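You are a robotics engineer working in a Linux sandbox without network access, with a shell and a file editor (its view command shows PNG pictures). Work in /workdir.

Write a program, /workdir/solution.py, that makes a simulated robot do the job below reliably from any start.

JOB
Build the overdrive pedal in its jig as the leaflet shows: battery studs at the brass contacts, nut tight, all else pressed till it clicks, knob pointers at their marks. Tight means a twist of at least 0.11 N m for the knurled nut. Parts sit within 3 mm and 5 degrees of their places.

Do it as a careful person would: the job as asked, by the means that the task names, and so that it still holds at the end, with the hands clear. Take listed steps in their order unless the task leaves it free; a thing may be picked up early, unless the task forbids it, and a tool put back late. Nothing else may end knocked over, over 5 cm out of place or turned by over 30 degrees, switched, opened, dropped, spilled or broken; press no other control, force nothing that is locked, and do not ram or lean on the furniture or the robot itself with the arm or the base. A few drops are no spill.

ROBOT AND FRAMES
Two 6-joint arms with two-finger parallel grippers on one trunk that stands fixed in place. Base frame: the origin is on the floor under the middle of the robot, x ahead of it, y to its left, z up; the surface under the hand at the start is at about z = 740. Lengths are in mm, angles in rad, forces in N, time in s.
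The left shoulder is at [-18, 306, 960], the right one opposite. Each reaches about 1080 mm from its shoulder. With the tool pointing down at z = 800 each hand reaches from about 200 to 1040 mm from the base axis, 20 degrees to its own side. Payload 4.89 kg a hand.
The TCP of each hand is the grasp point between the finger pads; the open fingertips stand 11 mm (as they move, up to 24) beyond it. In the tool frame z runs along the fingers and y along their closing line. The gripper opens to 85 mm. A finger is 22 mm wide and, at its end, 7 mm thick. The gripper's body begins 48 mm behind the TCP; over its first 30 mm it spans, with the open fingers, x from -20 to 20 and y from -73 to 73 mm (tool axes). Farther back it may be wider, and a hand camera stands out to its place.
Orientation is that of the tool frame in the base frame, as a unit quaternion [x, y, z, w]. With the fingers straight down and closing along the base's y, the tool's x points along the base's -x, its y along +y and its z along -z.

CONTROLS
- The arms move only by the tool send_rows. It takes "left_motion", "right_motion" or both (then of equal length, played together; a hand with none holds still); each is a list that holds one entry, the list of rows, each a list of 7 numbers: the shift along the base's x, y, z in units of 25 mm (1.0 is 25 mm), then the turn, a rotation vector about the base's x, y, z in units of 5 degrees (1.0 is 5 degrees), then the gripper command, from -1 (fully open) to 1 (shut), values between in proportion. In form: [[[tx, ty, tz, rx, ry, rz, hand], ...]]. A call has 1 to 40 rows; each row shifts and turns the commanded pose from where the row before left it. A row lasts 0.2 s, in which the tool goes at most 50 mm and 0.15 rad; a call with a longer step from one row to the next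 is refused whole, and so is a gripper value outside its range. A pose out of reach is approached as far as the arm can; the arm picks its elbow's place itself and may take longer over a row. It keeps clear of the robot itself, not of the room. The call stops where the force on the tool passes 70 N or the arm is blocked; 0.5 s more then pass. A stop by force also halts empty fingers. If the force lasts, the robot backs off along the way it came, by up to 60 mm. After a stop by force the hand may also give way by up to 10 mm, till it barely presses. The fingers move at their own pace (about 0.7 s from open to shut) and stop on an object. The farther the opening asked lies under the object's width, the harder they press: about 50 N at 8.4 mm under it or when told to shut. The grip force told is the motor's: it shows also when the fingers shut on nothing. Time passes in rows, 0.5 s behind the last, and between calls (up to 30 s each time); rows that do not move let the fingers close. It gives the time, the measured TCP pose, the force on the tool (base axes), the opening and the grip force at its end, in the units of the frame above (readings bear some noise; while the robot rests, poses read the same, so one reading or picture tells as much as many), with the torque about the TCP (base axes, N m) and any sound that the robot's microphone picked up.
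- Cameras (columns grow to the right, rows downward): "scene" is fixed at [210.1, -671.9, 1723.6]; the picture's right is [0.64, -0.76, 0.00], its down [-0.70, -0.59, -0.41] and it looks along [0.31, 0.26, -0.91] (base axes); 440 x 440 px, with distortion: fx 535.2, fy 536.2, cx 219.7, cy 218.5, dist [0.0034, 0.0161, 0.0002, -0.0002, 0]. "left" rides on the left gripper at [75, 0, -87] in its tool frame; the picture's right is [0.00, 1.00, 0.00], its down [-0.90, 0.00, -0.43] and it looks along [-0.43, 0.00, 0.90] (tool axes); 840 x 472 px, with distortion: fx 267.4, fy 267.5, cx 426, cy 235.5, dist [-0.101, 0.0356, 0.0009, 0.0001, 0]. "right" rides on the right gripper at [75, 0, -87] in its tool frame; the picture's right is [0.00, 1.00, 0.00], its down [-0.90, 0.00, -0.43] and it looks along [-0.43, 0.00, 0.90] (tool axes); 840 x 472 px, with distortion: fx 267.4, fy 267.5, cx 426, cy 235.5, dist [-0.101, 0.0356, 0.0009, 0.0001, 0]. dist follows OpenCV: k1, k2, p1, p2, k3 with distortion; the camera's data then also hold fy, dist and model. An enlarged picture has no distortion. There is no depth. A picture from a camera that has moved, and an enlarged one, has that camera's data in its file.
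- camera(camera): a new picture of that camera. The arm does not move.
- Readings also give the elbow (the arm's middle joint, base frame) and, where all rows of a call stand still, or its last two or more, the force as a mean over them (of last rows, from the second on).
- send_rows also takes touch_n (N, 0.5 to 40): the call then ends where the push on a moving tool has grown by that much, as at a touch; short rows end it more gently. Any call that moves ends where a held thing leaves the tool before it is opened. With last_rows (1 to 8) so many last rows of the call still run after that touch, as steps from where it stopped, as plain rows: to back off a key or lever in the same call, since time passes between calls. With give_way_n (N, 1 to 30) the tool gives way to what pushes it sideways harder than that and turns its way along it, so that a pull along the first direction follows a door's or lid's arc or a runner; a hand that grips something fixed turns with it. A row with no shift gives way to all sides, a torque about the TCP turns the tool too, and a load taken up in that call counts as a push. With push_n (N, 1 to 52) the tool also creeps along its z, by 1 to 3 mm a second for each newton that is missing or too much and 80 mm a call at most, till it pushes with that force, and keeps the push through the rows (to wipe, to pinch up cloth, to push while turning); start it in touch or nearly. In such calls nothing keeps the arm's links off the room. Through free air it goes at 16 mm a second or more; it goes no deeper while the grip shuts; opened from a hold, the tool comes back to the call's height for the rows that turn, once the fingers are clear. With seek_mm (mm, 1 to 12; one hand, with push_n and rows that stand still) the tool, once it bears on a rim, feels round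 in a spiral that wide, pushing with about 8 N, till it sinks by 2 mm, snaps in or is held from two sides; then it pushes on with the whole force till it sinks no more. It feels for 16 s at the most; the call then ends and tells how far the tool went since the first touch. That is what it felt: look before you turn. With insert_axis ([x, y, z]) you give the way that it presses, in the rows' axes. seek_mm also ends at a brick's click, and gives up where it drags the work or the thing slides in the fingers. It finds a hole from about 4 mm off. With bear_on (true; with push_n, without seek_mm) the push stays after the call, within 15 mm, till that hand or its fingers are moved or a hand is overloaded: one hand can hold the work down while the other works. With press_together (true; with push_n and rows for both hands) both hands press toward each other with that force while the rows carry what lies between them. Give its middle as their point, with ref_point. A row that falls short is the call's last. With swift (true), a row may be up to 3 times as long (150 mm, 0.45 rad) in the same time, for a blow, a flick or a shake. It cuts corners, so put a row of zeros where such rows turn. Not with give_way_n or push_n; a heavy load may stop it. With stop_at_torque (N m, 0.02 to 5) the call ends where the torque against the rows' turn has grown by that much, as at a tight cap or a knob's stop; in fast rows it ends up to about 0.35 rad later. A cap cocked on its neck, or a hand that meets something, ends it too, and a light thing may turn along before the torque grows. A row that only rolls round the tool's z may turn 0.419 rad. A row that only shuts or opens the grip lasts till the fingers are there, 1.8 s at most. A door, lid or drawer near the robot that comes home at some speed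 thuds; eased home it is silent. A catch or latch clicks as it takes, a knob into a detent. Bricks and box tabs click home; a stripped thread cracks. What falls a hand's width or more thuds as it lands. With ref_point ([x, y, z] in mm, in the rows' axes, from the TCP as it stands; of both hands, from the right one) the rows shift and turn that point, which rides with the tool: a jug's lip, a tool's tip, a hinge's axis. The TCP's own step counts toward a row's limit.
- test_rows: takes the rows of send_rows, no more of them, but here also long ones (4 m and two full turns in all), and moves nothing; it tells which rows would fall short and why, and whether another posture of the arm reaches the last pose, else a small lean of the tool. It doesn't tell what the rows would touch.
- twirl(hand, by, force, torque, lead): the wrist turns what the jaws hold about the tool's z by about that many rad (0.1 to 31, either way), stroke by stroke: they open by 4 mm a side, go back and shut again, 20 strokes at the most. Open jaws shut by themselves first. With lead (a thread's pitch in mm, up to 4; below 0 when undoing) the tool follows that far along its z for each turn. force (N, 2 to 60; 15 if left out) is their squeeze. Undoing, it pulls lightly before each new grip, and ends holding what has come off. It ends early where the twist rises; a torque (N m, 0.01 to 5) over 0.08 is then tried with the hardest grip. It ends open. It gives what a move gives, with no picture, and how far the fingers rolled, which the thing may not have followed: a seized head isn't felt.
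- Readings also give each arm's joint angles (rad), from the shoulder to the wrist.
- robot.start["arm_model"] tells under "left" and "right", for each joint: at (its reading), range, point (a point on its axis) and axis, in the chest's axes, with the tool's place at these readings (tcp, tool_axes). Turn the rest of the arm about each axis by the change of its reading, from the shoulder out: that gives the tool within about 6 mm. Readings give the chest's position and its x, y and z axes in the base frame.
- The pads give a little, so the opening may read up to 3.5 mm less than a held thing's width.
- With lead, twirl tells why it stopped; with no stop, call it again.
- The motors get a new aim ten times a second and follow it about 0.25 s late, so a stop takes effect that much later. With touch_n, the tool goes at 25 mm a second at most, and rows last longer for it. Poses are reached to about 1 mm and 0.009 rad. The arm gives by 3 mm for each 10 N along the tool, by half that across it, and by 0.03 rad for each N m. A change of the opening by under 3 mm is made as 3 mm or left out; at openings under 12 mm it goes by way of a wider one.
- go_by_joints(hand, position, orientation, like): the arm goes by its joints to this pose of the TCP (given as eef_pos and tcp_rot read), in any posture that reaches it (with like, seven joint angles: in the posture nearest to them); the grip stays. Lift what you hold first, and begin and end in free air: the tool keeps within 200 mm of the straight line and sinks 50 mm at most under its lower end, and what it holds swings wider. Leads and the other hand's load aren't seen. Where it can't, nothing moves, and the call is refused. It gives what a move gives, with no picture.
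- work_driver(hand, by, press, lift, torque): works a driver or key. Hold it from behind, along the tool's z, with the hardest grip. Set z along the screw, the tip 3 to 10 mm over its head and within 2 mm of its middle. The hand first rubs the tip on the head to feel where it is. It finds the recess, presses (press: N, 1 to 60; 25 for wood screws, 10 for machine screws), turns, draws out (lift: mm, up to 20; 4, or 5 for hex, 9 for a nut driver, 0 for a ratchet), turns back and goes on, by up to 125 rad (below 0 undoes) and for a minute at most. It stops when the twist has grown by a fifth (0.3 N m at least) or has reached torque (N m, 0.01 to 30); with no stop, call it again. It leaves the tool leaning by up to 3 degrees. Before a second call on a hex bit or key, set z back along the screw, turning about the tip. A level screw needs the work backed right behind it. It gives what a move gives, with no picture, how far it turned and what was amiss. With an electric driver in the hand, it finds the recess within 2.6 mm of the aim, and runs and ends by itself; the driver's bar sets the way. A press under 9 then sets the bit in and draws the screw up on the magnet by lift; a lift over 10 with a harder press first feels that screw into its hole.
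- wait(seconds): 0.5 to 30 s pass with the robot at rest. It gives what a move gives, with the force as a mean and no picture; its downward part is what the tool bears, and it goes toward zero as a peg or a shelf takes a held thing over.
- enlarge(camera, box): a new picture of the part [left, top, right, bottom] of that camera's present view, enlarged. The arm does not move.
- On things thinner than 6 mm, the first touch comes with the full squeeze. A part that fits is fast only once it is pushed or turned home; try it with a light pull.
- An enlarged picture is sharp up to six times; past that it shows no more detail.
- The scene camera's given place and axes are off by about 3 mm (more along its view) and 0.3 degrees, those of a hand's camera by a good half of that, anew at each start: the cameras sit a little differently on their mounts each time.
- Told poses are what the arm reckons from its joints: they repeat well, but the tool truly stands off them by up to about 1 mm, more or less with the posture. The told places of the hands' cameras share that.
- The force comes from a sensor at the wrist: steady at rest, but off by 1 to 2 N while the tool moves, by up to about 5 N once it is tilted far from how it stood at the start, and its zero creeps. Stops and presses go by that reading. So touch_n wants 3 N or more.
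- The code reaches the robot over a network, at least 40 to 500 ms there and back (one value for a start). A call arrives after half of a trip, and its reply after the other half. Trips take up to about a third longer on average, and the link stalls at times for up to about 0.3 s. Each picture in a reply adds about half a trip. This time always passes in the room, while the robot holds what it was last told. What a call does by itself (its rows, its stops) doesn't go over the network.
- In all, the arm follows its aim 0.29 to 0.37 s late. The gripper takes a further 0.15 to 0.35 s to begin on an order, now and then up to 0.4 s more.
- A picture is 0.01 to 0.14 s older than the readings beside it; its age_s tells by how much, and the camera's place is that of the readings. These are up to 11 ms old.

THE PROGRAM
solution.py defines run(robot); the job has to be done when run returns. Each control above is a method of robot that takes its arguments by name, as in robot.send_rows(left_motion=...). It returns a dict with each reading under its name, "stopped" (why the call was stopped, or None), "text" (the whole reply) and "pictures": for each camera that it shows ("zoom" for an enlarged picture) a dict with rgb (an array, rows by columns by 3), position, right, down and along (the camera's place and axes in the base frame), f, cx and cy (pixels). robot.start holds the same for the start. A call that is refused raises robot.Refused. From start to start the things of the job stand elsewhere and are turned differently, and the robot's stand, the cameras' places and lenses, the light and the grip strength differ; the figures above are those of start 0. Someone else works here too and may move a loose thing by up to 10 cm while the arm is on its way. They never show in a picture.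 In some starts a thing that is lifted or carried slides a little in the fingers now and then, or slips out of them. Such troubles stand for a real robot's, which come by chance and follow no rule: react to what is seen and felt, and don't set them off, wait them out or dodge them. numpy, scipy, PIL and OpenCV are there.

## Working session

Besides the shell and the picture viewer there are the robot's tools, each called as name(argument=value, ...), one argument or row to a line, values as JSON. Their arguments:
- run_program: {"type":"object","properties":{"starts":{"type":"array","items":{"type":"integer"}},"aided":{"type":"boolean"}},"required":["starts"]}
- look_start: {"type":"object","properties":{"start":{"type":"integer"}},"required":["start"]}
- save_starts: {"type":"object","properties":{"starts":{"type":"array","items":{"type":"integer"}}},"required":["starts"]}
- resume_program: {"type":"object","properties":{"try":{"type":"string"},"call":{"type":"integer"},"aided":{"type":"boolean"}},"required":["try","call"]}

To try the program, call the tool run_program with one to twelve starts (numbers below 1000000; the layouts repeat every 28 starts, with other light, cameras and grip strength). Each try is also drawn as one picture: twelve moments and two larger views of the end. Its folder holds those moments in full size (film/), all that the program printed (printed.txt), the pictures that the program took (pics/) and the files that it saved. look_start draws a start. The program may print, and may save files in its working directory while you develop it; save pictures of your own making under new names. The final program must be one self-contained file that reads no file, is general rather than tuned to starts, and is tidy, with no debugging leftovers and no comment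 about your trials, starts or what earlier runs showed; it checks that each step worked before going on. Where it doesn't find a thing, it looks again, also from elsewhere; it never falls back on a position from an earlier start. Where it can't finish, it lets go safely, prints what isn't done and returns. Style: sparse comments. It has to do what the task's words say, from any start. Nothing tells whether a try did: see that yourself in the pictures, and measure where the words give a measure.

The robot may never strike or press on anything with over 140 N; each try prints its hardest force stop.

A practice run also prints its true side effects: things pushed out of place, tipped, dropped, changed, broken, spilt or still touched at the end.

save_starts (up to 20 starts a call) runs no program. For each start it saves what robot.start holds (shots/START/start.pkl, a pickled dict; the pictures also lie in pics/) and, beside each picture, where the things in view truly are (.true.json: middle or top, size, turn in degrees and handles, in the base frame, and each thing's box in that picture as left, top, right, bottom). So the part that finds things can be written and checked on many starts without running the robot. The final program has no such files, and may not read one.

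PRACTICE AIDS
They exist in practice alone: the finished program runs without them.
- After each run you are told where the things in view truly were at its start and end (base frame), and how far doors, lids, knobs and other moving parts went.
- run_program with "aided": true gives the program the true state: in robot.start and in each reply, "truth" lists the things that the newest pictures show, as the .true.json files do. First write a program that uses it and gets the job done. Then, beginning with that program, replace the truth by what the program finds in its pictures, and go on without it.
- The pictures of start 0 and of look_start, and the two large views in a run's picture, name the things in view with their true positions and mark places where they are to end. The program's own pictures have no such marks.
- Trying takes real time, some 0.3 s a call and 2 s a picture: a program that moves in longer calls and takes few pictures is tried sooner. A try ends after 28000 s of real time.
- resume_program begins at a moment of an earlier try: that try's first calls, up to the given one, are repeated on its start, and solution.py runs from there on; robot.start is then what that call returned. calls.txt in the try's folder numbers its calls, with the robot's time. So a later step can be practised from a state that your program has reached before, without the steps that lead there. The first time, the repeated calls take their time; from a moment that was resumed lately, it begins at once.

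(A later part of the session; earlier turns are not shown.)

```bash
cd /workdir; cat src/c_plan.py src/d_arm.py src/e_bench.py
```

```text
# ---------------------------------------------------------------- pictures laid flat on the bench

class Sheet:
    """A level grid of points, on which pictures are laid flat."""

    def __init__(self, frame, xs, ys, cell):
        self.frame, self.corner, self.cell = frame, np.array([xs[0], ys[0]]), cell
        x, y = np.meshgrid(np.arange(*xs, cell), np.arange(*ys, cell))
        self.points = apply(frame, np.stack([x, y, 0 * x], -1))

    def blur(self, image, mm):
        return cv2.GaussianBlur(np.asarray(image, np.float32), (0, 0), mm / self.cell)

    def lay(self, view, image):
        """An image that goes with a view, laid on the grid."""
        pitch = self.cell * view.f / np.linalg.norm(self.frame[:3, 3] - view.eye)
        return sample(cv2.GaussianBlur(np.float32(image), (0, 0), max(0.4 * pitch, 0.5)), view.project(self.points)[0])

    def seen(self, view):
        uv, _ = view.project(self.points)
        seen = np.all((uv > 8) & (uv < np.array(view.rgb.shape[1::-1]) - 9), axis=-1)
        seen[seen] = view.shows(self.points[seen])
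        return seen

    def covered(self, points, eye):
        """The cells that a convex thing hides from an eye."""
        points, eye = apply(inv(self.frame), points), apply(inv(self.frame), eye)
        ground = eye + (points - eye) * eye[2] / np.maximum(eye[2] - points[:, 2:], 0.2 * eye[2])
        hull = cv2.convexHull(np.round((ground[:, :2] - self.corner) / self.cell).astype(np.int32))
        return cv2.fillConvexPoly(np.zeros(self.points.shape[:2], np.uint8), hull, 1) > 0

    def find(self, views, weights, template, radius, yaws):
        """The pose at which a template of signs best fits the contrast in a mix of the colours."""
        contrast = np.zeros(self.points.shape[:2], np.float32)
        for view in views:
            mix, seen = self.lay(view, np.log(view.rgb + 12.0) @ weights), self.seen(view)
            contrast += np.tanh(4 * (mix - self.blur(mix * seen, 40) / (self.blur(seen, 40) + 1e-3))) * seen
        steps = np.arange(-(radius // self.cell), radius // self.cell + 1) * self.cell
        found = []
        for yaw in yaws:
            kernel = template(*np.moveaxis(np.stack(np.meshgrid(steps, steps), -1) @ rot(Z * yaw)[:2, :2], -1, 0))
            score = cv2.filter2D(contrast, -1, np.float32(kernel / np.abs(kernel).sum()), borderType=cv2.BORDER_CONSTANT)
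            best = np.unravel_index(score.argmax(), score.shape)
            found.append((score[best], pose(self.points[best], self.frame[:3, :3] @ rot(Z * yaw))))
        return max(found, key=lambda f: f[0])[1]


def mat_template(x, y):
    mat = np.maximum(np.abs(x) - MAT_X[1], np.abs(y - np.mean(MAT_Y)) - np.ptp(MAT_Y) / 2)
    plate = np.maximum(np.abs(x) - 30, np.abs(y) - 65)
    return np.sign(mat) * (np.abs(mat) < 25) - 2 * np.sign(plate) * (np.abs(plate) < 15)


def leaflet_template(x, y):
    return np.sign(np.maximum(np.abs(x) - LEAFLET[0], -y)) * (np.abs(y) < 16) * (np.abs(x) < LEAFLET[0] + 25)


def find_mat(views):
    """The jig's rough pose, its far end away from the robot."""
    sheet = Sheet(pose(Z * (TABLE + MAT_THICK)), (50, 1400), (-1100, 1100), 5.0)
    T = sheet.find(views, (2, 0, -1), mat_template, 390, np.arange(0, 360, 3) * DEG)
    if T[:2, 1] @ T[:2, 3] < 0:
        T = T @ turn(Z * np.pi, Y * np.mean(MAT_Y))
    return T


def find_leaflet(views, jig):
    sheet = Sheet(shifted(jig, -Z * MAT_THICK), (-480, 480), (MAT_Y[1] + 4, 330), 3.0)
    T = sheet.find(views, (1, 0, -1), leaflet_template, 240, np.arange(-36, 37, 1.5) * DEG) @ pose(Y * LEAFLET[1])
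    shape = leaflet_shape()
    T = max((T @ pose(X * x) for x in range(-150, 151, 5)), key=lambda U: support(shape, U, views, within=3.5))
    return fit(shape, T, views, (12, 8, 5, 3), prior=(T, (15, 15, 0.5, 0.002, 0.002, 0.05), np.eye(3)))


def best_views(views, point):
    """Of the views from each viewpoint, the one that has a point nearest to its middle."""
    chosen = {}
    for view in views:
        uv = view.project(point)[0]
        margin, key = np.minimum(uv, np.array(view.rgb.shape[1::-1]) - uv).min(), tuple(np.round(view.eye))
        if margin > chosen.get(key, (5,))[0]:
            chosen[key] = margin, view
    return [view for _, view in chosen.values()]


def sharp_edges(view, jig, letters):
    """Structure tensor of a picture's sharp edges; the mat's outline is played down, its lettering weighs as given."""
    scale = view.f / np.linalg.norm(view.eye - jig[:3, 3])
    image = cv2.GaussianBlur(np.log(view.rgb + np.float32(20)), (0, 0), 0.9)
    gx, gy = (cv2.Sobel(image, -1, *d) * scale / 8 for d in ((1, 0), (0, 1)))
    tensor = cv2.merge([g.sum(-1) for g in (gx * gx, gx * gy, gy * gy)])
    energy = tensor[..., :1] + tensor[..., 2:]
    outline, lettering = ([np.int32(view.project(apply(jig, s.points))[0])] for s in (mat_outline(), LETTERING))
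    share = cv2.fillPoly(np.ones(energy.shape[:2], np.float32), lettering, letters)
    share = cv2.polylines(share, outline, True, 0.08, int(6 * scale))
    return tensor * share[..., None] * energy / (energy ** 2 + 0.12 ** 4)


class Overview:
    """Where on the bench sharp-cornered things of a part's colour lie, with what is known already blanked out."""

    def __init__(self, views, jig):
        self.sheet = sheet = Sheet(shifted(jig, Z * 4), (-480, 480), (-260, 260), 2.5)
        x, y, _ = np.moveaxis(apply(inv(jig), sheet.points), -1, 0)
        off_mat = np.hypot(x - x.clip(*MAT_X), y - y.clip(*MAT_Y))
        self.layers, self.chance = [], 0.4 + 0.6 * np.exp(-(off_mat / 60) ** 2)
        for view in views:
            colours, free = sheet.lay(view, np.log(view.rgb + 12.0)), sheet.seen(view)
            if (free & (off_mat == 0)).sum() < 300:
                continue
            colours -= np.median(colours[free & (off_mat == 0)], axis=0)
            wooden = ((colours[..., 0] - colours[..., 2] > 0.2) & free).sum(1) >= 0.4 * free.sum(1)
            free &= (ndimage.binary_erosion(wooden, iterations=3) & (y[:, 0] > -240))[:, None] | (y > MAT_Y[0] - 20)
            ray = view.eye - sheet.points
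            weight = free * (ray[..., 2] / np.linalg.norm(ray, axis=-1)) ** 4
            tensors = [sheet.lay(view, sharp_edges(v, jig, letters)) for v, letters in ((view, 0.08), (view.dimmed(), 0.6))]
            self.layers.append((view.eye, colours, tensors, weight, free))

    def blank(self, points):
        for eye, *_, free in self.layers:
            free &= ~ndimage.binary_dilation(self.sheet.covered(points, eye))

    def spots(self, part, count):
        sheet, size = self.sheet, 0.4 * part.radius
        total, weights = 0.0, 1e-3
        for _, colours, tensors, weight, free in self.layers:
            xx, xy, yy = np.moveaxis(sheet.blur(tensors[part.dark] * free[..., None], 1.5 * size), -1, 0)
            corners = np.sqrt(np.maximum((xx + yy) / 2 - np.hypot((xx - yy) / 2, xy), 0))
            like = part.likeness(colours) * free
            about = sheet.blur(like, 4 * size) / (sheet.blur(free, 4 * size) + 1e-3)
            total = total + weight * free * corners * np.maximum(sheet.blur(like, size) - 0.5 * about, 0)
            weights = weights + weight * (0.2 + 0.8 * free)
        score = self.chance * total / weights
        for _ in range(count):
            best = np.unravel_index(score.argmax(), score.shape)
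            yield score[best], sheet.points[best]
            score[np.linalg.norm(sheet.points - sheet.points[best], axis=-1) < 1.5 * part.radius] = -1


# ---------------------------------------------------------------- arms

GIVE = 0.15  # mm for each newton across the tool, twice that along it
FOLDED = 2.78  # the elbow angle at which the forearm meets the shoulder


class Kinematics:
    """Forward and inverse kinematics of one arm, in the posture family that it starts in."""

    def __init__(self, model, chest):
        real = [i for i, a in enumerate(model['axis']) if np.linalg.norm(a) > 0.5]
        self.points = apply(chest, np.array(model['point'])[real])
        self.axes = np.array([unit(chest[:3, :3] @ model['axis'][i]) for i in real])
        self.zero = np.array(model['at'])[real]
        self.limits = np.array(model['range'])[real]
        self.limits[2, 1] = min(self.limits[2, 1], FOLDED)
        self.tool = chest @ pose(model['tcp'], Rotation.from_matrix(np.transpose(model['tool_axes'])).as_matrix())
        p, a = self.points, self.axes
        self.base, self.handed = p[0], np.sign(a[5] @ self.tool[:3, 2])
        self.wrist = p[5] + a[5] * ((p[4] - p[5]) @ a[5])
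        self.offset = (self.wrist - p[0]) @ a[1]
        self.ahead = np.cross(a[1], Z) * np.sign(np.cross(a[1], Z) @ (self.wrist - p[0]))

    def balls(self, T):
        """Balls (x, y, z, radius) along the forearm and wrist."""
        p, n = self.points, self.axes[1]
        line = [p[2] + n * ((p[3] - p[2]) @ n), p[3], p[4], self.wrist, p[5]]
        moved = np.eye(4)
        for i, q in enumerate(self.inverse(T)[:5] - self.zero[:5]):
            moved = moved @ turn(self.axes[i] * q, p[i])
            for k in {2: (0, 1), 3: (2, 3), 4: (4,)}.get(i, ()):
                line[k] = apply(moved, line[k])
        along = [(a + (b - a) * s, 60) for a, b in zip(line[:3], line[1:4]) for s in (0.4, 0.7, 1)]
        return np.array([(*point, radius) for point, radius in along + [((line[3] + line[4]) / 2, 45)]])

    def inverse(self, T):
        p, a, n = self.points, self.axes, self.axes[1]
        G = T @ inv(self.tool)
        to_wrist = (apply(G, self.wrist) - p[0]) * (1, 1, 0)
        radial = to_wrist @ to_wrist - self.offset ** 2
        if radial < 100 ** 2:
            return None
        q = np.zeros(6)
        q[0] = angle_about(a[0], self.ahead * np.sqrt(radial) + n * self.offset, to_wrist)
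        G = turn(-a[0] * q[0], p[0]) @ G
        roll_axis = G[:3, :3] @ a[5]
        if abs(roll_axis @ n) > 0.95:
            return None
        pitch = angle_about(n, np.cross(n, a[5]), np.cross(n, roll_axis))
        rest = rot(-n * pitch) @ G[:3, :3]
        q[4] = angle_about(a[4], a[5], rest @ a[5])
        q[5] = angle_about(a[5], n, rot(-a[4] * q[4]) @ rest @ n)
        goal = apply(G, self.wrist) + rot(n * pitch) @ (p[3] - self.wrist) - p[1]
        upper, fore, goal = (v - n * (v @ n) for v in (p[2] - p[1], p[3] - p[2], goal))
        bend = (goal @ goal - upper @ upper - fore @ fore) / (2 * np.linalg.norm(upper) * np.linalg.norm(fore))
        if abs(bend) > 1:
            return None
        bent = angle_about(n, upper, fore)
        elbow = np.sign(bent) * np.arccos(bend) - bent
        shoulder = angle_about(n, upper + rot(n * elbow) @ fore, goal)
        q[1:4] = np.array([shoulder, elbow, pitch - shoulder - elbow]) * np.sign(a[1:4] @ n)
        middle = self.limits.mean(axis=1)
        return wrap(q + self.zero - middle) + middle

    def reaches(self, T, slack=1.0):
        q = self.inverse(T)
        margin = np.array([0.1, 0.1, 0.03, 0.1, 0.1, 0.06]) * slack
        return (q is not None and q[2] > 0.2 * slack + 0.1
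                and bool(np.all((q > self.limits[:, 0] + margin) & (q < self.limits[:, 1] - margin))))

    def path(self, start, goal, step):
        """Poses along a straight line; the roll goes the way round that the wrist allows."""
        q0, q1 = self.inverse(start), self.inverse(goal)
        lean = rotvec(swing(start[:3, 2], goal[:3, 2]))
        roll = angle_about(goal[:3, 2], rot(lean) @ start[:3, 0], goal[:3, 0])
        if q0 is not None and q1 is not None:
            wanted = (q1[5] - q0[5]) * self.handed
            roll = wanted + wrap(roll - wanted)
        shift = goal[:3, 3] - start[:3, 3]
        count = int(np.ceil(max(np.linalg.norm(shift) / step, np.hypot(np.linalg.norm(lean), roll) / 0.13, 1)))
        return [pose(start[:3, 3] + shift * s, rot(lean * s) @ start[:3, :3] @ rot(Z * roll * s))
                for s in np.arange(1, count + 1) / count]


class Arm:
    """One arm with its gripper and camera. aim is the commanded pose, tool the measured one."""

    def __init__(self, robot, side, readings, sounds):
        self.robot, self.side, self.readings, self.sounds = robot, side, readings, sounds
        start = robot.start
        chest = pose(start['chest position'], np.transpose(start['chest axes']))
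        self.kin = Kinematics(start['arm_model'][side], chest)
        self.aim = self.tool
        self.grip = -1.0
        self.lens = start['pictures'][side]
        self.told_mount = inv(self.kin.tool) @ camera_pose(self.lens)
        self.mount = self.told_mount
        self.calibrated = False

    @property
    def tool(self):
        R = Rotation.from_quat(self.readings[self.side + '_tcp_rot']).as_matrix()
        return pose(self.readings[self.side + '_eef_pos'], R)

    @property
    def width(self):
        return self.readings[self.side + '_grip_width']

    @property
    def force(self):
        return np.array(self.readings[self.side + '_wrist_force'])

    @property
    def twist(self):
        """The torque against a clockwise roll."""
        return -float(self.tool[:3, 2] @ self.readings[self.side + '_moment'])

    @property
    def wrist(self):
        """The last joint's angle, growing with a clockwise roll."""
        return self.readings[self.side + '_joint angles'][-1] * self.kin.handed

    def call(self, control, **arguments):
        try:
            reply = getattr(self.robot, control)(**arguments)
        except self.robot.Refused as refusal:
            raise Trouble(f'{control} was refused: {refusal}')
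        self.readings.update(reply)
        for line in reply['text'].splitlines():
            if line.startswith('heard'):
                self.sounds += re.findall('snap|click|pop', line)
        return reply

    def send(self, poses, **options):
        """Plays a list of poses, each a row; gives the reply of the last call."""
        for first in range(0, len(poses), 40):
            rows = []
            for T in poses[first:first + 40]:
                spin = rotvec(T[:3, :3] @ self.aim[:3, :3].T)
                rows.append([*map(float, (T - self.aim)[:3, 3] / 25), *map(float, spin / (5 * DEG)), self.grip])
                self.aim = T
            reply = self.call('send_rows', **{self.side + '_motion': [rows]}, **options)
            if not self.settle(reply['stopped'] or 'push_n' in options):
                break
        return reply

    def settle(self, afresh):
        """Draws the reckoned aim to what is measured, less the arm's give; tells whether the two agreed."""
        tool, force = self.tool, self.force
        if np.linalg.norm(force) > 3 and (afresh or np.linalg.norm(force) > 8):
            tool = shifted(tool, -GIVE * (force + tool[:3, 2] * (force @ tool[:3, 2])))
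        shift, spin = (tool - self.aim)[:3, 3], rotvec(tool @ inv(self.aim))
        agreed = not afresh and np.linalg.norm(shift) < 4 and np.linalg.norm(spin) < 0.05
        share = 0.6 if agreed else 1.0
        self.aim = pose(self.aim[:3, 3] + share * shift, rot(share * spin) @ self.aim[:3, :3])
        return agreed

    def route(self, goals, step):
        poses = []
        for goal in goals:
            poses += self.kin.path(poses[-1] if poses else self.aim, goal, step)
        return poses

    def move(self, *goals, step=40.0, **options):
        return self.send(self.route(goals, step), **options)

    def trim(self, goal, within=0.45):
        """Repeats a short move till the hand stands where it should."""
        for _ in range(3):
            if np.linalg.norm((self.tool - goal)[:3, 3]) > within:
                self.move(goal)

    def push(self, force, rows=4):
        """Pushes down. Bending under the load, the arm would drag its hand outward; that is made up for."""
        outward = unit((self.tool[:3, 3] - self.kin.base) * (1, 1, 0))
        sideways = self.force * (1, 1, 0) - 0.25 * outward * (force - self.force[2])
        return self.send([shifted(self.aim, GIVE * sideways * min(k / 2, 1)) for k in range(1, rows + 1)], push_n=force)

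    def roll(self, by, step=0.4, **options):
        count = int(np.ceil(abs(by) / step - 1e-6)) or 1
        return self.send([self.aim @ turn(Z * by * (i + 1) / count) for i in range(count)], **options)

    def set_width(self, width):
        self.grip = float(np.clip(1 - width / 42.5, -1, 1))
        return self.send([self.aim])

    def view(self, point, radius):
        """An enlarged picture of what lies within radius of a point."""
        x, y, depth = apply(inv(self.tool @ self.mount), point)
        lens = self.lens
        r2 = (x * x + y * y) / depth ** 2
        scale = lens['f'] * (1 + lens['dist'][0] * r2 + lens['dist'][1] * r2 * r2) / depth
        half = np.clip(radius * scale * np.sqrt(1 + r2), 36, 230)
        rows, columns = lens['rgb'].shape[:2]
        u = np.clip(lens['cx'] + x * scale, half, columns - half)
        v = np.clip(lens['cy'] + y * scale, half, rows - half)
        box = [int(u - half), int(v - half), int(u + half), int(v + half)]
        picture = self.call('enlarge', camera=self.side, box=box)['pictures']['zoom']
        tool = camera_pose(picture) @ inv(self.told_mount)
        return View(picture, tool @ self.mount, tool, self.width)

    def whole_view(self):
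        picture = self.call('camera', camera=self.side)['pictures'][self.side]
        return whole_view(picture, camera_pose(picture) @ inv(self.told_mount), self.width)

    def eye_at(self, eye, yaw, lean):
        """The tool pose that puts the camera at a point."""
        R = hand_axes(yaw, lean)
        return pose(eye - R @ self.mount[:3, 3], R)


# ---------------------------------------------------------------- the bench and moving over it

CROSSING = 70.0  # above the mat, clear of the finished pedal


class Bench:
    """What is known of the table and the things on it, and safe moves among them."""

    def __init__(self, robot):
        readings, self.sounds = dict(robot.start), []
        self.arms = [Arm(robot, side, readings, self.sounds) for side in ('right', 'left')]
        self.arm = None
        self.jig = self.plate = self.leaflet = None
        self.mat, self.built = mat_shape(), plate_shape()
        self.parts = kit()
        self.load = None
        self.random, self.setbacks = np.random.default_rng(0), 0

    def whim(self):
        """Noise for scores, so that a plan that failed is not bound to be chosen again."""
        return self.random.normal() * min(self.setbacks, 3) * 0.5

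    def mark(self, part, fitted):
        part.fitted, self.built = fitted, plate_shape()
        for other in self.parts:
            if other.fitted:
                self.built.include(other.shape, other.seat[:3, 3])

    def loose(self, without=None):
        return [part for part in self.parts if part is not without and part.pose is not None and not part.fitted]

    def heights(self, points):
        """How far each point is from the table, the mat and what has been built."""
        local = apply(inv(self.jig), points)
        return np.min([local[:, 2] + MAT_THICK, self.mat.distance(local),
                       self.built.distance(apply(inv(self.plate), points))], axis=0)

    def gaps(self, points, without=None):
        """How far each point is from everything on the table, one part left out."""
        if self.jig is None:
            return points[:, 2] - TABLE - LEAFLET[2]
        gaps = [self.heights(points)]
        if self.leaflet is None:
            beside, before, up = -1e3, MAT_Y[1] - apply(inv(self.jig), points)[:, 1], points[:, 2] - TABLE
        else:
            x, y, up = apply(inv(self.leaflet), points).T
            beside, before = np.abs(x) - LEAFLET[0], np.abs(y) - LEAFLET[1]
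        slope = unit((LEAFLET[2], LEAFLET[1]))
        gaps.append(np.maximum(np.maximum(beside, up - LEAFLET[2]), before * slope[0] + up * slope[1]) - 4)
        gaps += [part.shape.distance(apply(inv(part.pose), points)) - part.doubt for part in self.loose(without)]
        return np.min(gaps, axis=0)

    def clearance(self, arm, T, width):
        """The least gap around the arm, its hand and what it carries."""
        if not arm.kin.reaches(T, 0.5):
            return -np.inf
        hand, links = hand_balls(width), arm.kin.balls(T)
        points = np.vstack([hand[:, :3], finger_points(width)[::3]] + ([] if self.load is None else [self.load]))
        gaps = self.gaps(np.vstack([links[:, :3], apply(T, points)]))
        gaps[:len(links) + len(hand)] -= np.r_[links[:, 3], hand[:, 3]]
        return gaps.min()

    def lowest(self, T, width):
        return apply(T, finger_points(width) if self.load is None else self.load)[:, 2].min()

    def way(self, goal, width):
        """The first clear way to a pose, as its corners: up, across (perhaps by the mat's front) and down."""
        arm = self.arm
        start, floor = arm.aim, TABLE + MAT_THICK + CROSSING
        for more, detour in itertools.product((0, 40, 100, 200, 300), ([], [start, goal], [goal])):
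            ends = [shifted(T, Z * (more + max(floor - self.lowest(T, width), 0))) for T in (start, goal)]
            if detour and self.jig is not None:
                front = (*apply(self.jig, (0, MAT_Y[0], 0))[:2], max(T[2, 3] for T in ends))
                ends[1:1] = [pose(front, T[:3, :3]) for T in detour]
            corners = [start, *ends, goal]
            needs = [min(10, self.clearance(arm, T, width) - 1) for T in (start, goal)]
            needs[1:1] = [10] * (len(ends) - 1)
            if all(self.clearance(arm, T, width) >= need
                   for a, b, need in zip(corners, corners[1:], needs) for T in arm.kin.path(a, b, 30.0)):
                return corners
        raise Trouble('no clear way was found')

    def travel(self, goal, width=None):
        """Goes to a pose, halting at each corner of the way and feeling its way where there is little room."""
        arm = self.arm
        pinch, corners = arm.width, self.way(goal, max(arm.width, width or 0))
        for before, T in zip(corners, corners[1:]):
            if before is corners[1] and width is not None:
                arm.grip = float(np.clip(1 - width / 42.5, -1, 1))
            if before is corners[1] or np.abs(T - before).max() > 1e-3:
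                tight = min(self.clearance(arm, U, arm.width) for U in (before, T)) < 10
                reply = arm.move(T, step=5, touch_n=10) if tight else arm.send(arm.route([T], 45) + [T])
                if reply['stopped'] or np.linalg.norm((arm.tool - T)[:3, 3]) > 6:
                    raise Trouble(f'a move ended early: {reply["stopped"] or "out of reach"}')
                if self.load is not None and abs(arm.width - pinch) > 1.5:
                    raise Trouble('it has slipped in the fingers')

    def use(self, arm):
        """Makes one arm the working one, with the other folded out of its way."""
        if arm is self.arm:
            return
        self.arm = next(a for a in self.arms if a is not arm)
        outward = np.sign(self.arm.kin.base[1]) * 50 * DEG
        self.travel(pose(self.arm.kin.base + 420 * level(outward) + Z * 190, hand_axes(outward / 2)))
        self.arm = arm

    def stand(self, arm, eyes, yaws, leans):
        """The first pose that is within reach and clear, with the camera at one of the given points."""
        for lean, eye, yaw in itertools.product(leans, eyes, yaws):
            T = arm.eye_at(eye, yaw, lean * DEG)
            if arm.kin.reaches(T) and self.clearance(arm, T, 85) > 15:
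                return T
        return None
```

```bash
cd /workdir; cat src/f_find.py src/g_grasp.py
```

```text
# ---------------------------------------------------------------- finding things

class Scout(Bench):
    """Finds the jig, the leaflet and the loose parts."""

    def sweep(self, x, y=-180):
        """Pictures of the whole mat from high above a point of it."""
        arm, far = self.arm, heading(self.jig[:3, 1])
        eyes = [apply(self.jig, (x * share, y - back, 400)) for share in (1, 0.6, 0.2) for back in (0, 50, 100)]
        T = self.stand(arm, eyes, [far], (10, 20, 30))
        if T is None:
            raise Trouble('the mat is out of reach')
        self.travel(T, 85)
        return [arm.view(apply(self.jig, (*p, 0)), 135) for p in itertools.product((-300, 0, 300), (-105, 115))]

    def find_jig(self, start):
        """Finds the mat in the first pictures, or in new ones, and fits the jig on it; gives the pictures used."""
        wide = [whole_view(start['pictures'][arm.side], arm.tool, arm.width) for arm in self.arms]
        wide.append(whole_view(start['pictures']['scene'], pose(Z * 9000), 0))
        shape = mat_shape().include(self.built, (0, 0, 0))
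        for bearing in (0, -35, 35, -70, None):
            self.jig = self.plate = T = find_mat(wide)
            try:
                self.use(min(self.arms, key=lambda arm: np.linalg.norm(arm.kin.base - T[:3, 3])))
                views = self.sweep(-160)
                wide.append(self.arm.whole_view())
                for seen, reaches in ((wide[-1:], (30, 20, 12, 8)), (views, (6, 4, 2.5, 1.5))):
                    T = fit(shape, T, seen, reaches, prior=(T, (30, 30, 1, 0.002, 0.002, 0.2), np.eye(3)))
                if support(self.built, T, views, within=1.0) > 0.25:
                    self.jig = self.plate = T
                    return views, wide[-1]
            except Trouble as trouble:
                print(f'looking for the jig: {trouble}')
            if bearing is not None:
                self.jig = None
                self.use(self.arms[bearing > 0])
                self.travel(pose(450 * level(bearing * DEG) + Z * 1120, hand_axes(bearing * DEG, 10 * DEG)))
                wide.append(self.arm.whole_view())
        raise Trouble('the jig was not found')

    def calibrate(self):
        """Finds how the working arm's camera really sits, from three sides of the jig."""
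        arm, far, views = self.arm, heading(self.jig[:3, 1]), []
        for yaw, eye in ((60, (110, -65, 180)), (0, (0, -30, 220)), (-60, (-110, -65, 180))):
            eyes = [apply(self.jig, eye) - back * level(far) for back in (0, 40, 80, 120)]
            T = self.stand(arm, eyes, [far + yaw * DEG, far + yaw * DEG / 2], (0, 10, 20, 30))
            if T is not None:
                self.travel(T, 85)
                views.append(arm.view(self.plate[:3, 3] + Z * self.built.centre[2], 90))
        if len(views) > 1:
            shape = jig_shape().include(self.built, (0, 0, 0))
            self.plate, arm.mount = adjust_mount(shape, best_shift(shape, self.plate, views, 10, 2.5), views, arm.told_mount)
        arm.calibrated = True
        return views

    def refit_jig(self):
        """Takes the poses of mat and plate anew, in case they have been pushed; what lies there goes along."""
        shape, views = mat_shape().include(self.built, (0, 0, 0)), self.sweep(0)
        prior = self.jig, (30, 30, 0.5, 0.002, 0.002, 0.1), np.eye(3)
        moved = fit(shape, self.jig, views, (20, 12, 8, 5, 3, 1.5), prior=prior) @ inv(self.jig)
        if np.linalg.norm(apply(moved, self.jig[:3, 3]) - self.jig[:3, 3]) + 300 * np.linalg.norm(rotvec(moved)) > 3:
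            self.jig, self.plate = moved @ self.jig, moved @ self.plate
            for part in self.loose():
                part.pose, part.doubt = moved @ part.pose, max(part.doubt, 4.0)
        self.calibrate()

    def overlook(self):
        """Brings the camera over the plate."""
        far = heading(self.jig[:3, 1])
        eyes = [apply(self.plate, (0, y, 200)) for y in (30, 0, -40, -80)]
        T = self.stand(self.arm, eyes, [far], (0, 10, 20, 30))
        if T is not None and np.linalg.norm((T - self.arm.aim)[:3, 3]) > 5:
            self.travel(T, 85)

    def take_up(self, arm):
        self.use(arm)
        if not arm.calibrated:
            self.calibrate()

    def look_round(self, start):
        views, first = self.find_jig(start)
        views += self.sweep(160)
        wide = [first, self.arm.whole_view()]
        self.leaflet = find_leaflet(wide, self.jig)
        close = self.calibrate()
        for view in views + wide:
            view.camera = view.tool @ self.arm.mount
        prior = self.plate, (1, 1, 0.1, 0.001, 0.001, 0.02), np.eye(3)
        self.jig = fit(self.mat, self.plate, views + close, (4, 2.5, 1.5), prior=prior)
        self.leaflet = find_leaflet(wide, self.jig)
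        self.locate(views)

    def survey(self, again=0):
        """Looks for all the loose parts anew, each time from other places."""
        places = [(-160, -180), (160, -180), (-230, -40), (230, -40), (-60, -60), (60, -260)]
        self.locate([view for k in (0, 1) for view in self.sweep(*places[(2 * again + k) % len(places)])])

    def locate(self, views):
        """Gives each loose part its likeliest pose in a set of pictures, the plainest parts first."""
        overview = Overview(views, self.jig)
        overview.blank(apply(self.jig, np.vstack([jig_shape().points, self.built.points])))
        overview.blank(apply(self.leaflet, leaflet_shape().points))
        for bar in BARS:
            overview.blank(apply(self.jig, list(itertools.product(*bar))))
        wanted = [part for part in self.parts if not part.fitted]
        for part in wanted:
            part.pose = None
        for part in sorted(wanted, key=lambda p: (-(p.radius // 20), -p.colour.std(), -p.colour.mean())):
            spots = [(score, spot) for score, spot in overview.spots(part, 6) if score > 0.015 and best_views(views, spot)
                     and sum(np.linalg.norm((spot - miss)[:2]) < 12 for miss in part.misses) < 2]
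            guesses = []
            for score, spot in spots[:4]:
                if score > 0.4 * spots[0][0]:
                    seen = [view.dimmed() if part.dark else view for view in best_views(views, spot)]
                    T = self.match(part, seen, spot, 6 + 0.35 * part.radius, part.ups)
                    guesses.append((score * certainty(part.body, T, seen, self.surroundings(part)) ** 2, T))
            part.guesses = [T for _, T in sorted(guesses, key=lambda guess: -guess[0])]
            if part.guesses:
                part.pose, part.doubt = part.guesses.pop(0), 2.0
                overview.blank(apply(part.pose, part.shape.points))

    def lookouts(self, arm, part):
        """Two poses that show a part from close by on either side."""
        centre, R, far = part.centre, part.pose[:3, :3], heading(self.jig[:3, 1])
        telling = R[:, 2] if abs(R[2, 2]) < 0.5 else R[:, 1] * (part.name == 'chip')
        yaws = far + np.array([0, 30, -30, 60, -60, 90, -90]) * DEG
        yaws = sorted(yaws, key=lambda yaw: 3 * (abs(level(yaw) @ telling) > 0.55) + abs(yaw - far) + self.whim())
        height = 160 + part.radius
        for lean, yaw in itertools.product((0, 12, 24, 36), yaws):
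            eyes = [centre + rot(Z * yaw) @ (-50 - 2.5 * lean, side * 100, height) for side in (1, -1)]
            poses = [self.stand(arm, [eye], [yaw], [lean]) for eye in eyes]
            if all(T is not None for T in poses):
                return sorted(poses, key=lambda T: np.linalg.norm((T - arm.aim)[:3, 3]))
        return None

    def close_look(self, part):
        """Takes a part's pose from close by; tells whether it was there."""
        for arm in sorted(self.arms, key=lambda arm: arm is not self.arm):
            if self.lookouts(arm, part):
                self.take_up(arm)
                break
        else:
            return False
        views = []
        for T in self.lookouts(arm, part) or ():
            self.travel(T, 85)
            views.append(arm.view(part.centre, part.radius + part.doubt + 8))
        T = self.match(part, [view.dimmed() if part.dark else view for view in views], part.centre, 5 + part.doubt + part.cell)
        if (certainty(part.shape, T, views, self.surroundings(part)) < (0.37 if part.round else 0.3)
                or self.gaps(apply(T, part.shape.points), part).min() < -6):
            return False
        if part.knob:
            colour = np.median(sample(views[0].rgb, views[0].project(apply(T, part.shape.points))[0]), axis=0)
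            if max((p for p in self.parts if p.knob), key=lambda p: unit(tint(p.colour)) @ tint(colour)) is not part:
                return False
        part.pose, part.doubt, part.guesses, part.misses = T, 0.0, [], []
        return True

    def inspect(self, part):
        """Makes sure of a part's pose, searching for it if it is not where it was."""
        for again in range(5):
            if again:
                self.survey(again - 1)
            places = [] if part.pose is None else [(part.pose, part.doubt)]
            places += [(T, 5.0) for T in part.guesses]
            if again % 2:  # the survey leaves out the pedal itself
                places += [(self.fallen(part, self.plate @ pose((0, y, 120))), 20.0) for y in (0, 45, -45)]
            for part.pose, part.doubt in places:
                if self.close_look(part):
                    return
                part.misses.append(part.centre)
            part.pose, part.guesses = None, []
        raise Lost(part.name)

    def fallen(self, part, T):
        """Where a part would first touch if it fell straight down."""
        while (gap := self.heights(apply(T, part.shape.points)).min()) > 2:
            T = shifted(T, -Z * gap)
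        return T

    def surroundings(self, without=None):
        return [(self.mat, self.jig), (self.built, self.plate)] + [(p.shape, p.pose) for p in self.loose(without)]

    def alight(self, part, T, views, others, reaches):
        """Fits a part, which lies flat unless there is something for it to lean on."""
        T = fit(part.shape, T, views, reaches, others)
        tilt = rotvec(swing(T[:3, :3] @ part.rest(T), Z))
        lying = turn(tilt, apply(T, part.shape.centre)) @ T
        points = apply(lying, part.shape.points)
        x, y, _ = apply(inv(self.jig), points).T
        outside = np.maximum(np.abs(x) - MAT_X[1], np.abs(y - np.mean(MAT_Y)) - np.ptp(MAT_Y) / 2)
        floor = self.jig[2, 3] - MAT_THICK * (outside.mean() > 0)
        landed = shifted(lying, Z * (floor - points[:, 2].min()))
        raised = apply(landed, part.shape.points) * (1, 1, 0) + Z * (floor + 4)
        if outside.min() > 2 or outside.max() < -2:
            if all(shape.distance(apply(inv(U), raised)).min() > 2.5 for shape, U in others):
                return fit(part.shape, landed, views, reaches, others, (landed, (9, 9, 0.3, 0.002, 0.002, 0.4), np.eye(3)))
        if np.linalg.norm(tilt) * part.radius < 2.2:
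            return fit(part.shape, lying, views, reaches, others, (lying, (9, 9, 2, 0.002, 0.002, 0.4), np.eye(3)))
        return T

    def match(self, part, views, spot, reach, ups):
        """The best pose of a part near a spot."""
        others = [(shape, T) for shape, T in self.surroundings(part)
                  if shape.distance(apply(inv(T), [spot]))[0] < part.radius + reach + 50]
        found = scan(part.body, attitudes(ups, part.yaw_step), views, spot, reach, part.cell, self.heights)
        poses = []
        for _, T in sorted(found, key=lambda f: -f[0]):
            cosines = [(T * U)[:3, :3].sum(0) for U in poses]
            if len(poses) < 4 and all((c[2] if part.round else np.abs(c).min()) < 0.93 for c in cosines):
                poses.append(T)
        poses += [] if part.pose is None else [part.pose]
        poses = [fit(part.body, T, views, (2 * part.cell, 1.4 * part.cell, 1.2), others) for T in poses]
        poses.sort(key=lambda T: -evidence(part.body, T, views, 0.5, others))
        twins = [sorted(T @ part.twins, key=lambda U: -evidence(part.shape, U, views, 0.7, others)) for T in poses[:3]]
        poses = [self.alight(part, T, views, others, (2.2, 1.4, 0.9)) for T in twins[0][:4] + twins[1][:2] + twins[2][:2]]
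        scores = [eased_evidence(part.shape, T, views, others) for T in poses]
        scores = [s * (1 if abs(self.gaps(apply(T, part.shape.points), part).min()) < 5 else 0.3) for s, T in zip(scores, poses)]
        return poses[np.argmax(scores)]


# ---------------------------------------------------------------- choosing grasps

class Grasp:
    """A way to hold a part. tool is the tool's pose in the part's frame, pick its pose on the bench."""

    def __init__(self, arm, closing, approach, tip, width, where):
        axes = np.column_stack([np.cross(closing, approach), closing, approach])
        self.arm, self.width = arm, width
        self.tool = pose(tip - approach * fingertip(width), axes)
        self.pick = where @ self.tool
        self.opening, self.release = None, width + 8


def closings(part):
    """Each closing line of a part, both ways round, with the width, the middle and points of its faces."""
    for line, width, middle, halves in part.pinches:
        face = np.array(list(itertools.product(*(np.linspace(-h, h, 2 * int(min(h, 7)) + 1) for h in halves))))
        headings = heading(part.pose[2]) + np.arange(90, 450, 15) * DEG
        for closing in map(level, headings) if part.round else (line, -line):
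            yield closing, width, np.array(middle, float), face


def upward(T):
    """The steepest way up that slides between the pads."""
    return unit(Z - T[:3, 1] * T[2, 1])


class Planner(Scout):
    """Chooses how to take a part: straight to its seat, or first to a better place and attitude."""

    def room(self, arm, T, width, lift=50, slack=0.0):
        """The most room that the fingers can have on both sides at a pose, and the opening for it (None: no room)."""
        best = 0.0, None
        if arm.kin.reaches(T) and arm.kin.reaches(shifted(T, upward(T) * lift)):
            hand = hand_balls(width)
            balls = np.vstack([np.column_stack([apply(T, hand[:, :3]), hand[:, 3]]), arm.kin.balls(T)])
            for spare in (4.5, 6.5, 8.5, 10.5) if (self.gaps(balls[:, :3]) - balls[:, 3]).min() > 7 else ():
                opening = width + spare + slack
                points = apply(T, finger_points(opening) + Z * (fingertip(width) - fingertip(opening)))
                gap, beside = self.gaps(np.vstack([points, points + Z * 2.5])).reshape(2, -1).min(1)
                if gap > 0.5 and min(spare / 2, beside) > max(best[0], 1.2):
                    best = min(spare / 2, beside), opening
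        return best

    def to_seat(self, part, arm, only=None):
        """The best grasp from above that also has room at the seat (or only at a given pose on the plate), with that seat."""
        best, heights = (-np.inf, None), (0, 1.5) if only is None or not part.knob else (2, 5)
        for closing, width, middle, face in closings(part):
            if closing[2] or abs(part.pose[2, :3] @ closing) > 0.3 or part.pose[2, 2] < 0.7:
                continue
            side = np.cross(Z, closing)
            half = (face @ side).max()
            offsets = np.linspace(-1, 1, 7) * max(0.6 * half, 11 - half) if half else [0]
            for along, higher in itertools.product(offsets, heights):
                grasp = Grasp(arm, closing, -Z, middle * (1, 1, 0) + side * along + Z * (part.tip + higher), width, part.pose)
                picking, grasp.opening = self.room(arm, grasp.pick, width)
                seats = part.seats(grasp) if only is None else [only]
                for seat in seats if picking else ():
                    place = self.plate @ seat @ grasp.tool
                    placing, release = self.room(arm, place, width, part.lead_in + 30)
                    if placing:
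                        rolls = np.diff([arm.kin.inverse(T)[5] for T in (arm.aim, grasp.pick, place)])
                        score = min(picking, 4) + min(placing, 4) + self.whim()
                        score -= 0.1 * abs(along) + 0.6 * higher + 0.15 * np.abs(rolls).sum()
                        if score > best[0]:
                            best, grasp.release = (score, (grasp, seat)), max(release - 2, width + 4.5)
        return best[1]

    def turnings(self, part):
        """Grasps from any side: the worth of each place for the fingertips, and what is to point up when let go."""
        points, up, small = part.shape.points, part.pose[2, :3], part.radius < 30
        across, deep = (g.reshape(-1, 1) for g in np.meshgrid(np.arange(-15, 15.1, 1.25), np.arange(-4, 12.1, 0.8)))
        for closing, width, middle, face in closings(part):
            normal = X if closing[2] else Z
            side = np.cross(normal, closing)
            goals = [goal for goal in (normal, -normal, side, -side) if goal[2] > 0.5 or (goal[2] == 0 and up[2] < 0.5)]
            for a in np.arange(0, 360, 6) * DEG if abs(closing @ up) < 0.5 else ():
                approach = rot(closing * a) @ normal
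                if approach @ up > -0.3 or (not small and approach[2] > -0.75):
                    continue
                wide = np.cross(closing, approach)
                tips = middle + across * wide + deep * approach
                held = (np.abs(face @ wide - across) < 10.2) & (face @ approach < deep - 0.7)
                count = held.sum(1, keepdims=True) + 1e-9
                hold = np.sqrt(12 * np.maximum(held @ face ** 2 / count - (held @ face / count) ** 2, 0).sum(1))
                firm = np.minimum(hold, 9) + 0.5 * np.log(count[:, 0] / count.max()) - 0.03 * np.abs(across[:, 0])
                for goal in goals:
                    steady = 0.55 * small * np.arctan2(np.ptp(points @ np.cross(closing, goal)), np.ptp(points @ goal))
                    for share in np.linspace(-1, 1, 7) if small else [0]:
                        then = rot(closing * share * steady) @ goal
                        above = np.min([tips @ v - 11 * abs(wide @ v) - (points @ v).min() for v in (up, then)], axis=0)
                        usable = (above > 0.9) & (hold > 3.5)
                        if usable.any() and approach @ then < -0.3:
                            cost = 20 * (goal[2] == 0) + 2.5 * share ** 2 + self.whim()
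                            cost += angle(approach, -up) ** 2 + angle(approach, -then) ** 2
                            worths = firm + 0.6 * np.minimum(above, 4) - cost
                            yield worths[usable], tips[usable], closing, approach, width, then

    def free_spots(self, part, arm):
        """Points of the mat within easy reach and with room around them for a part, those near the jig first."""
        ring = np.array([level(a * 30 * DEG) * r * (part.radius + 18) + Z * 6 for a in range(12) for r in (0.3, 0.65, 1)])
        spots = [(x, y, 0) for x, y in itertools.product(range(-270, 271, 30), range(-110, 71, 30))
                 if abs(x) < MAT_X[1] - part.radius and abs(y + 20) < 130 - part.radius]
        spots.sort(key=lambda spot: np.hypot(spot[0], spot[1] + 80) + 30 * self.whim())
        return [spot for spot in apply(self.jig, spots)
                if np.linalg.norm((spot - arm.kin.base)[:2]) < 880 and self.gaps(spot + ring, part).min() > 5][:8]

    def landing(self, part, grasp, then, spots):
        """A pose on the mat, with the given direction up, in which the hand has room to leave the part."""
        R = swing(then, Z)
        first = heading(grasp.pick[:3, 1]) - heading(R @ grasp.tool[:3, 1])
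        for spot, step in itertools.product(spots, sorted(range(-5, 7), key=abs)):
            P = pose(spot, rot(Z * (first + step * 30 * DEG)) @ R)
            P = shifted(P, -(P[:3, :3] @ part.shape.centre) * (1, 1, 0) - Z * (part.shape.points @ then).min())
            if self.room(grasp.arm, P @ grasp.tool, grasp.width, slack=2)[0] > 2:
                return P
        return None

    def takings(self, part, arm, worths, tips, closing, approach, width):
        """For one direction of the hand, the grasps with the most room: as the part lies, or levelling it."""
        corners = np.array(list(itertools.product((-11.5, 0, 11.5), np.array([-8, 0, 8]) + width / 2 + 3, (0, -8))))
        corners = np.vstack([corners, corners * (1, -1, 1)]) @ (np.cross(closing, approach), closing, approach)
        line = part.pose[:3, :3] @ closing
        levelled = turn(rotvec(swing(line, line * (1, 1, 0))), part.centre) @ part.pose
        for where, slack in [(part.pose, 0)] + [(levelled, abs(line[2]) * 30)] * bool(0.08 < abs(line[2]) < 0.4):
            if arm.kin.reaches(Grasp(arm, closing, approach, tips[0], width, where).pick, 0):
                gaps = self.gaps(apply(where, (tips[:, None] + corners).reshape(-1, 3)), part).reshape(len(tips), -1).min(1)
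                scores = np.where(gaps > 0.6, worths - 0.7 * np.maximum(2.5 - gaps, 0) - 0.4 * slack, -np.inf)
                grasp = Grasp(arm, closing, approach, tips[scores.argmax()], width, where)
                yield scores.max(), grasp, slack

    def to_mat(self, part, arm):
        """The best way to set a part down in the open and nearer to upright: its worth, the grasp and the new pose."""
        spots, hopeless, best = self.free_spots(part, arm), set(), (-np.inf, None, None)
        for worths, tips, closing, approach, width, then in sorted(self.turnings(part), key=lambda t: -t[0].max()):
            better = worths > best[0] + 0.3
            lean = round(angle_about(closing, -then, approach) / (3 * DEG))
            if lean in hopeless or not better.any():
                continue
            for score, grasp, slack in self.takings(part, arm, worths[better], tips[better], closing, approach, width):
                grasp.opening = self.room(arm, grasp.pick, width, slack=slack)[1] if score > best[0] else None
                if grasp.opening:
                    P = self.landing(part, grasp, then, spots)
                    if P is None:
                        hopeless.add(lean)
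                    else:
                        best = score, grasp, P
        return best
```

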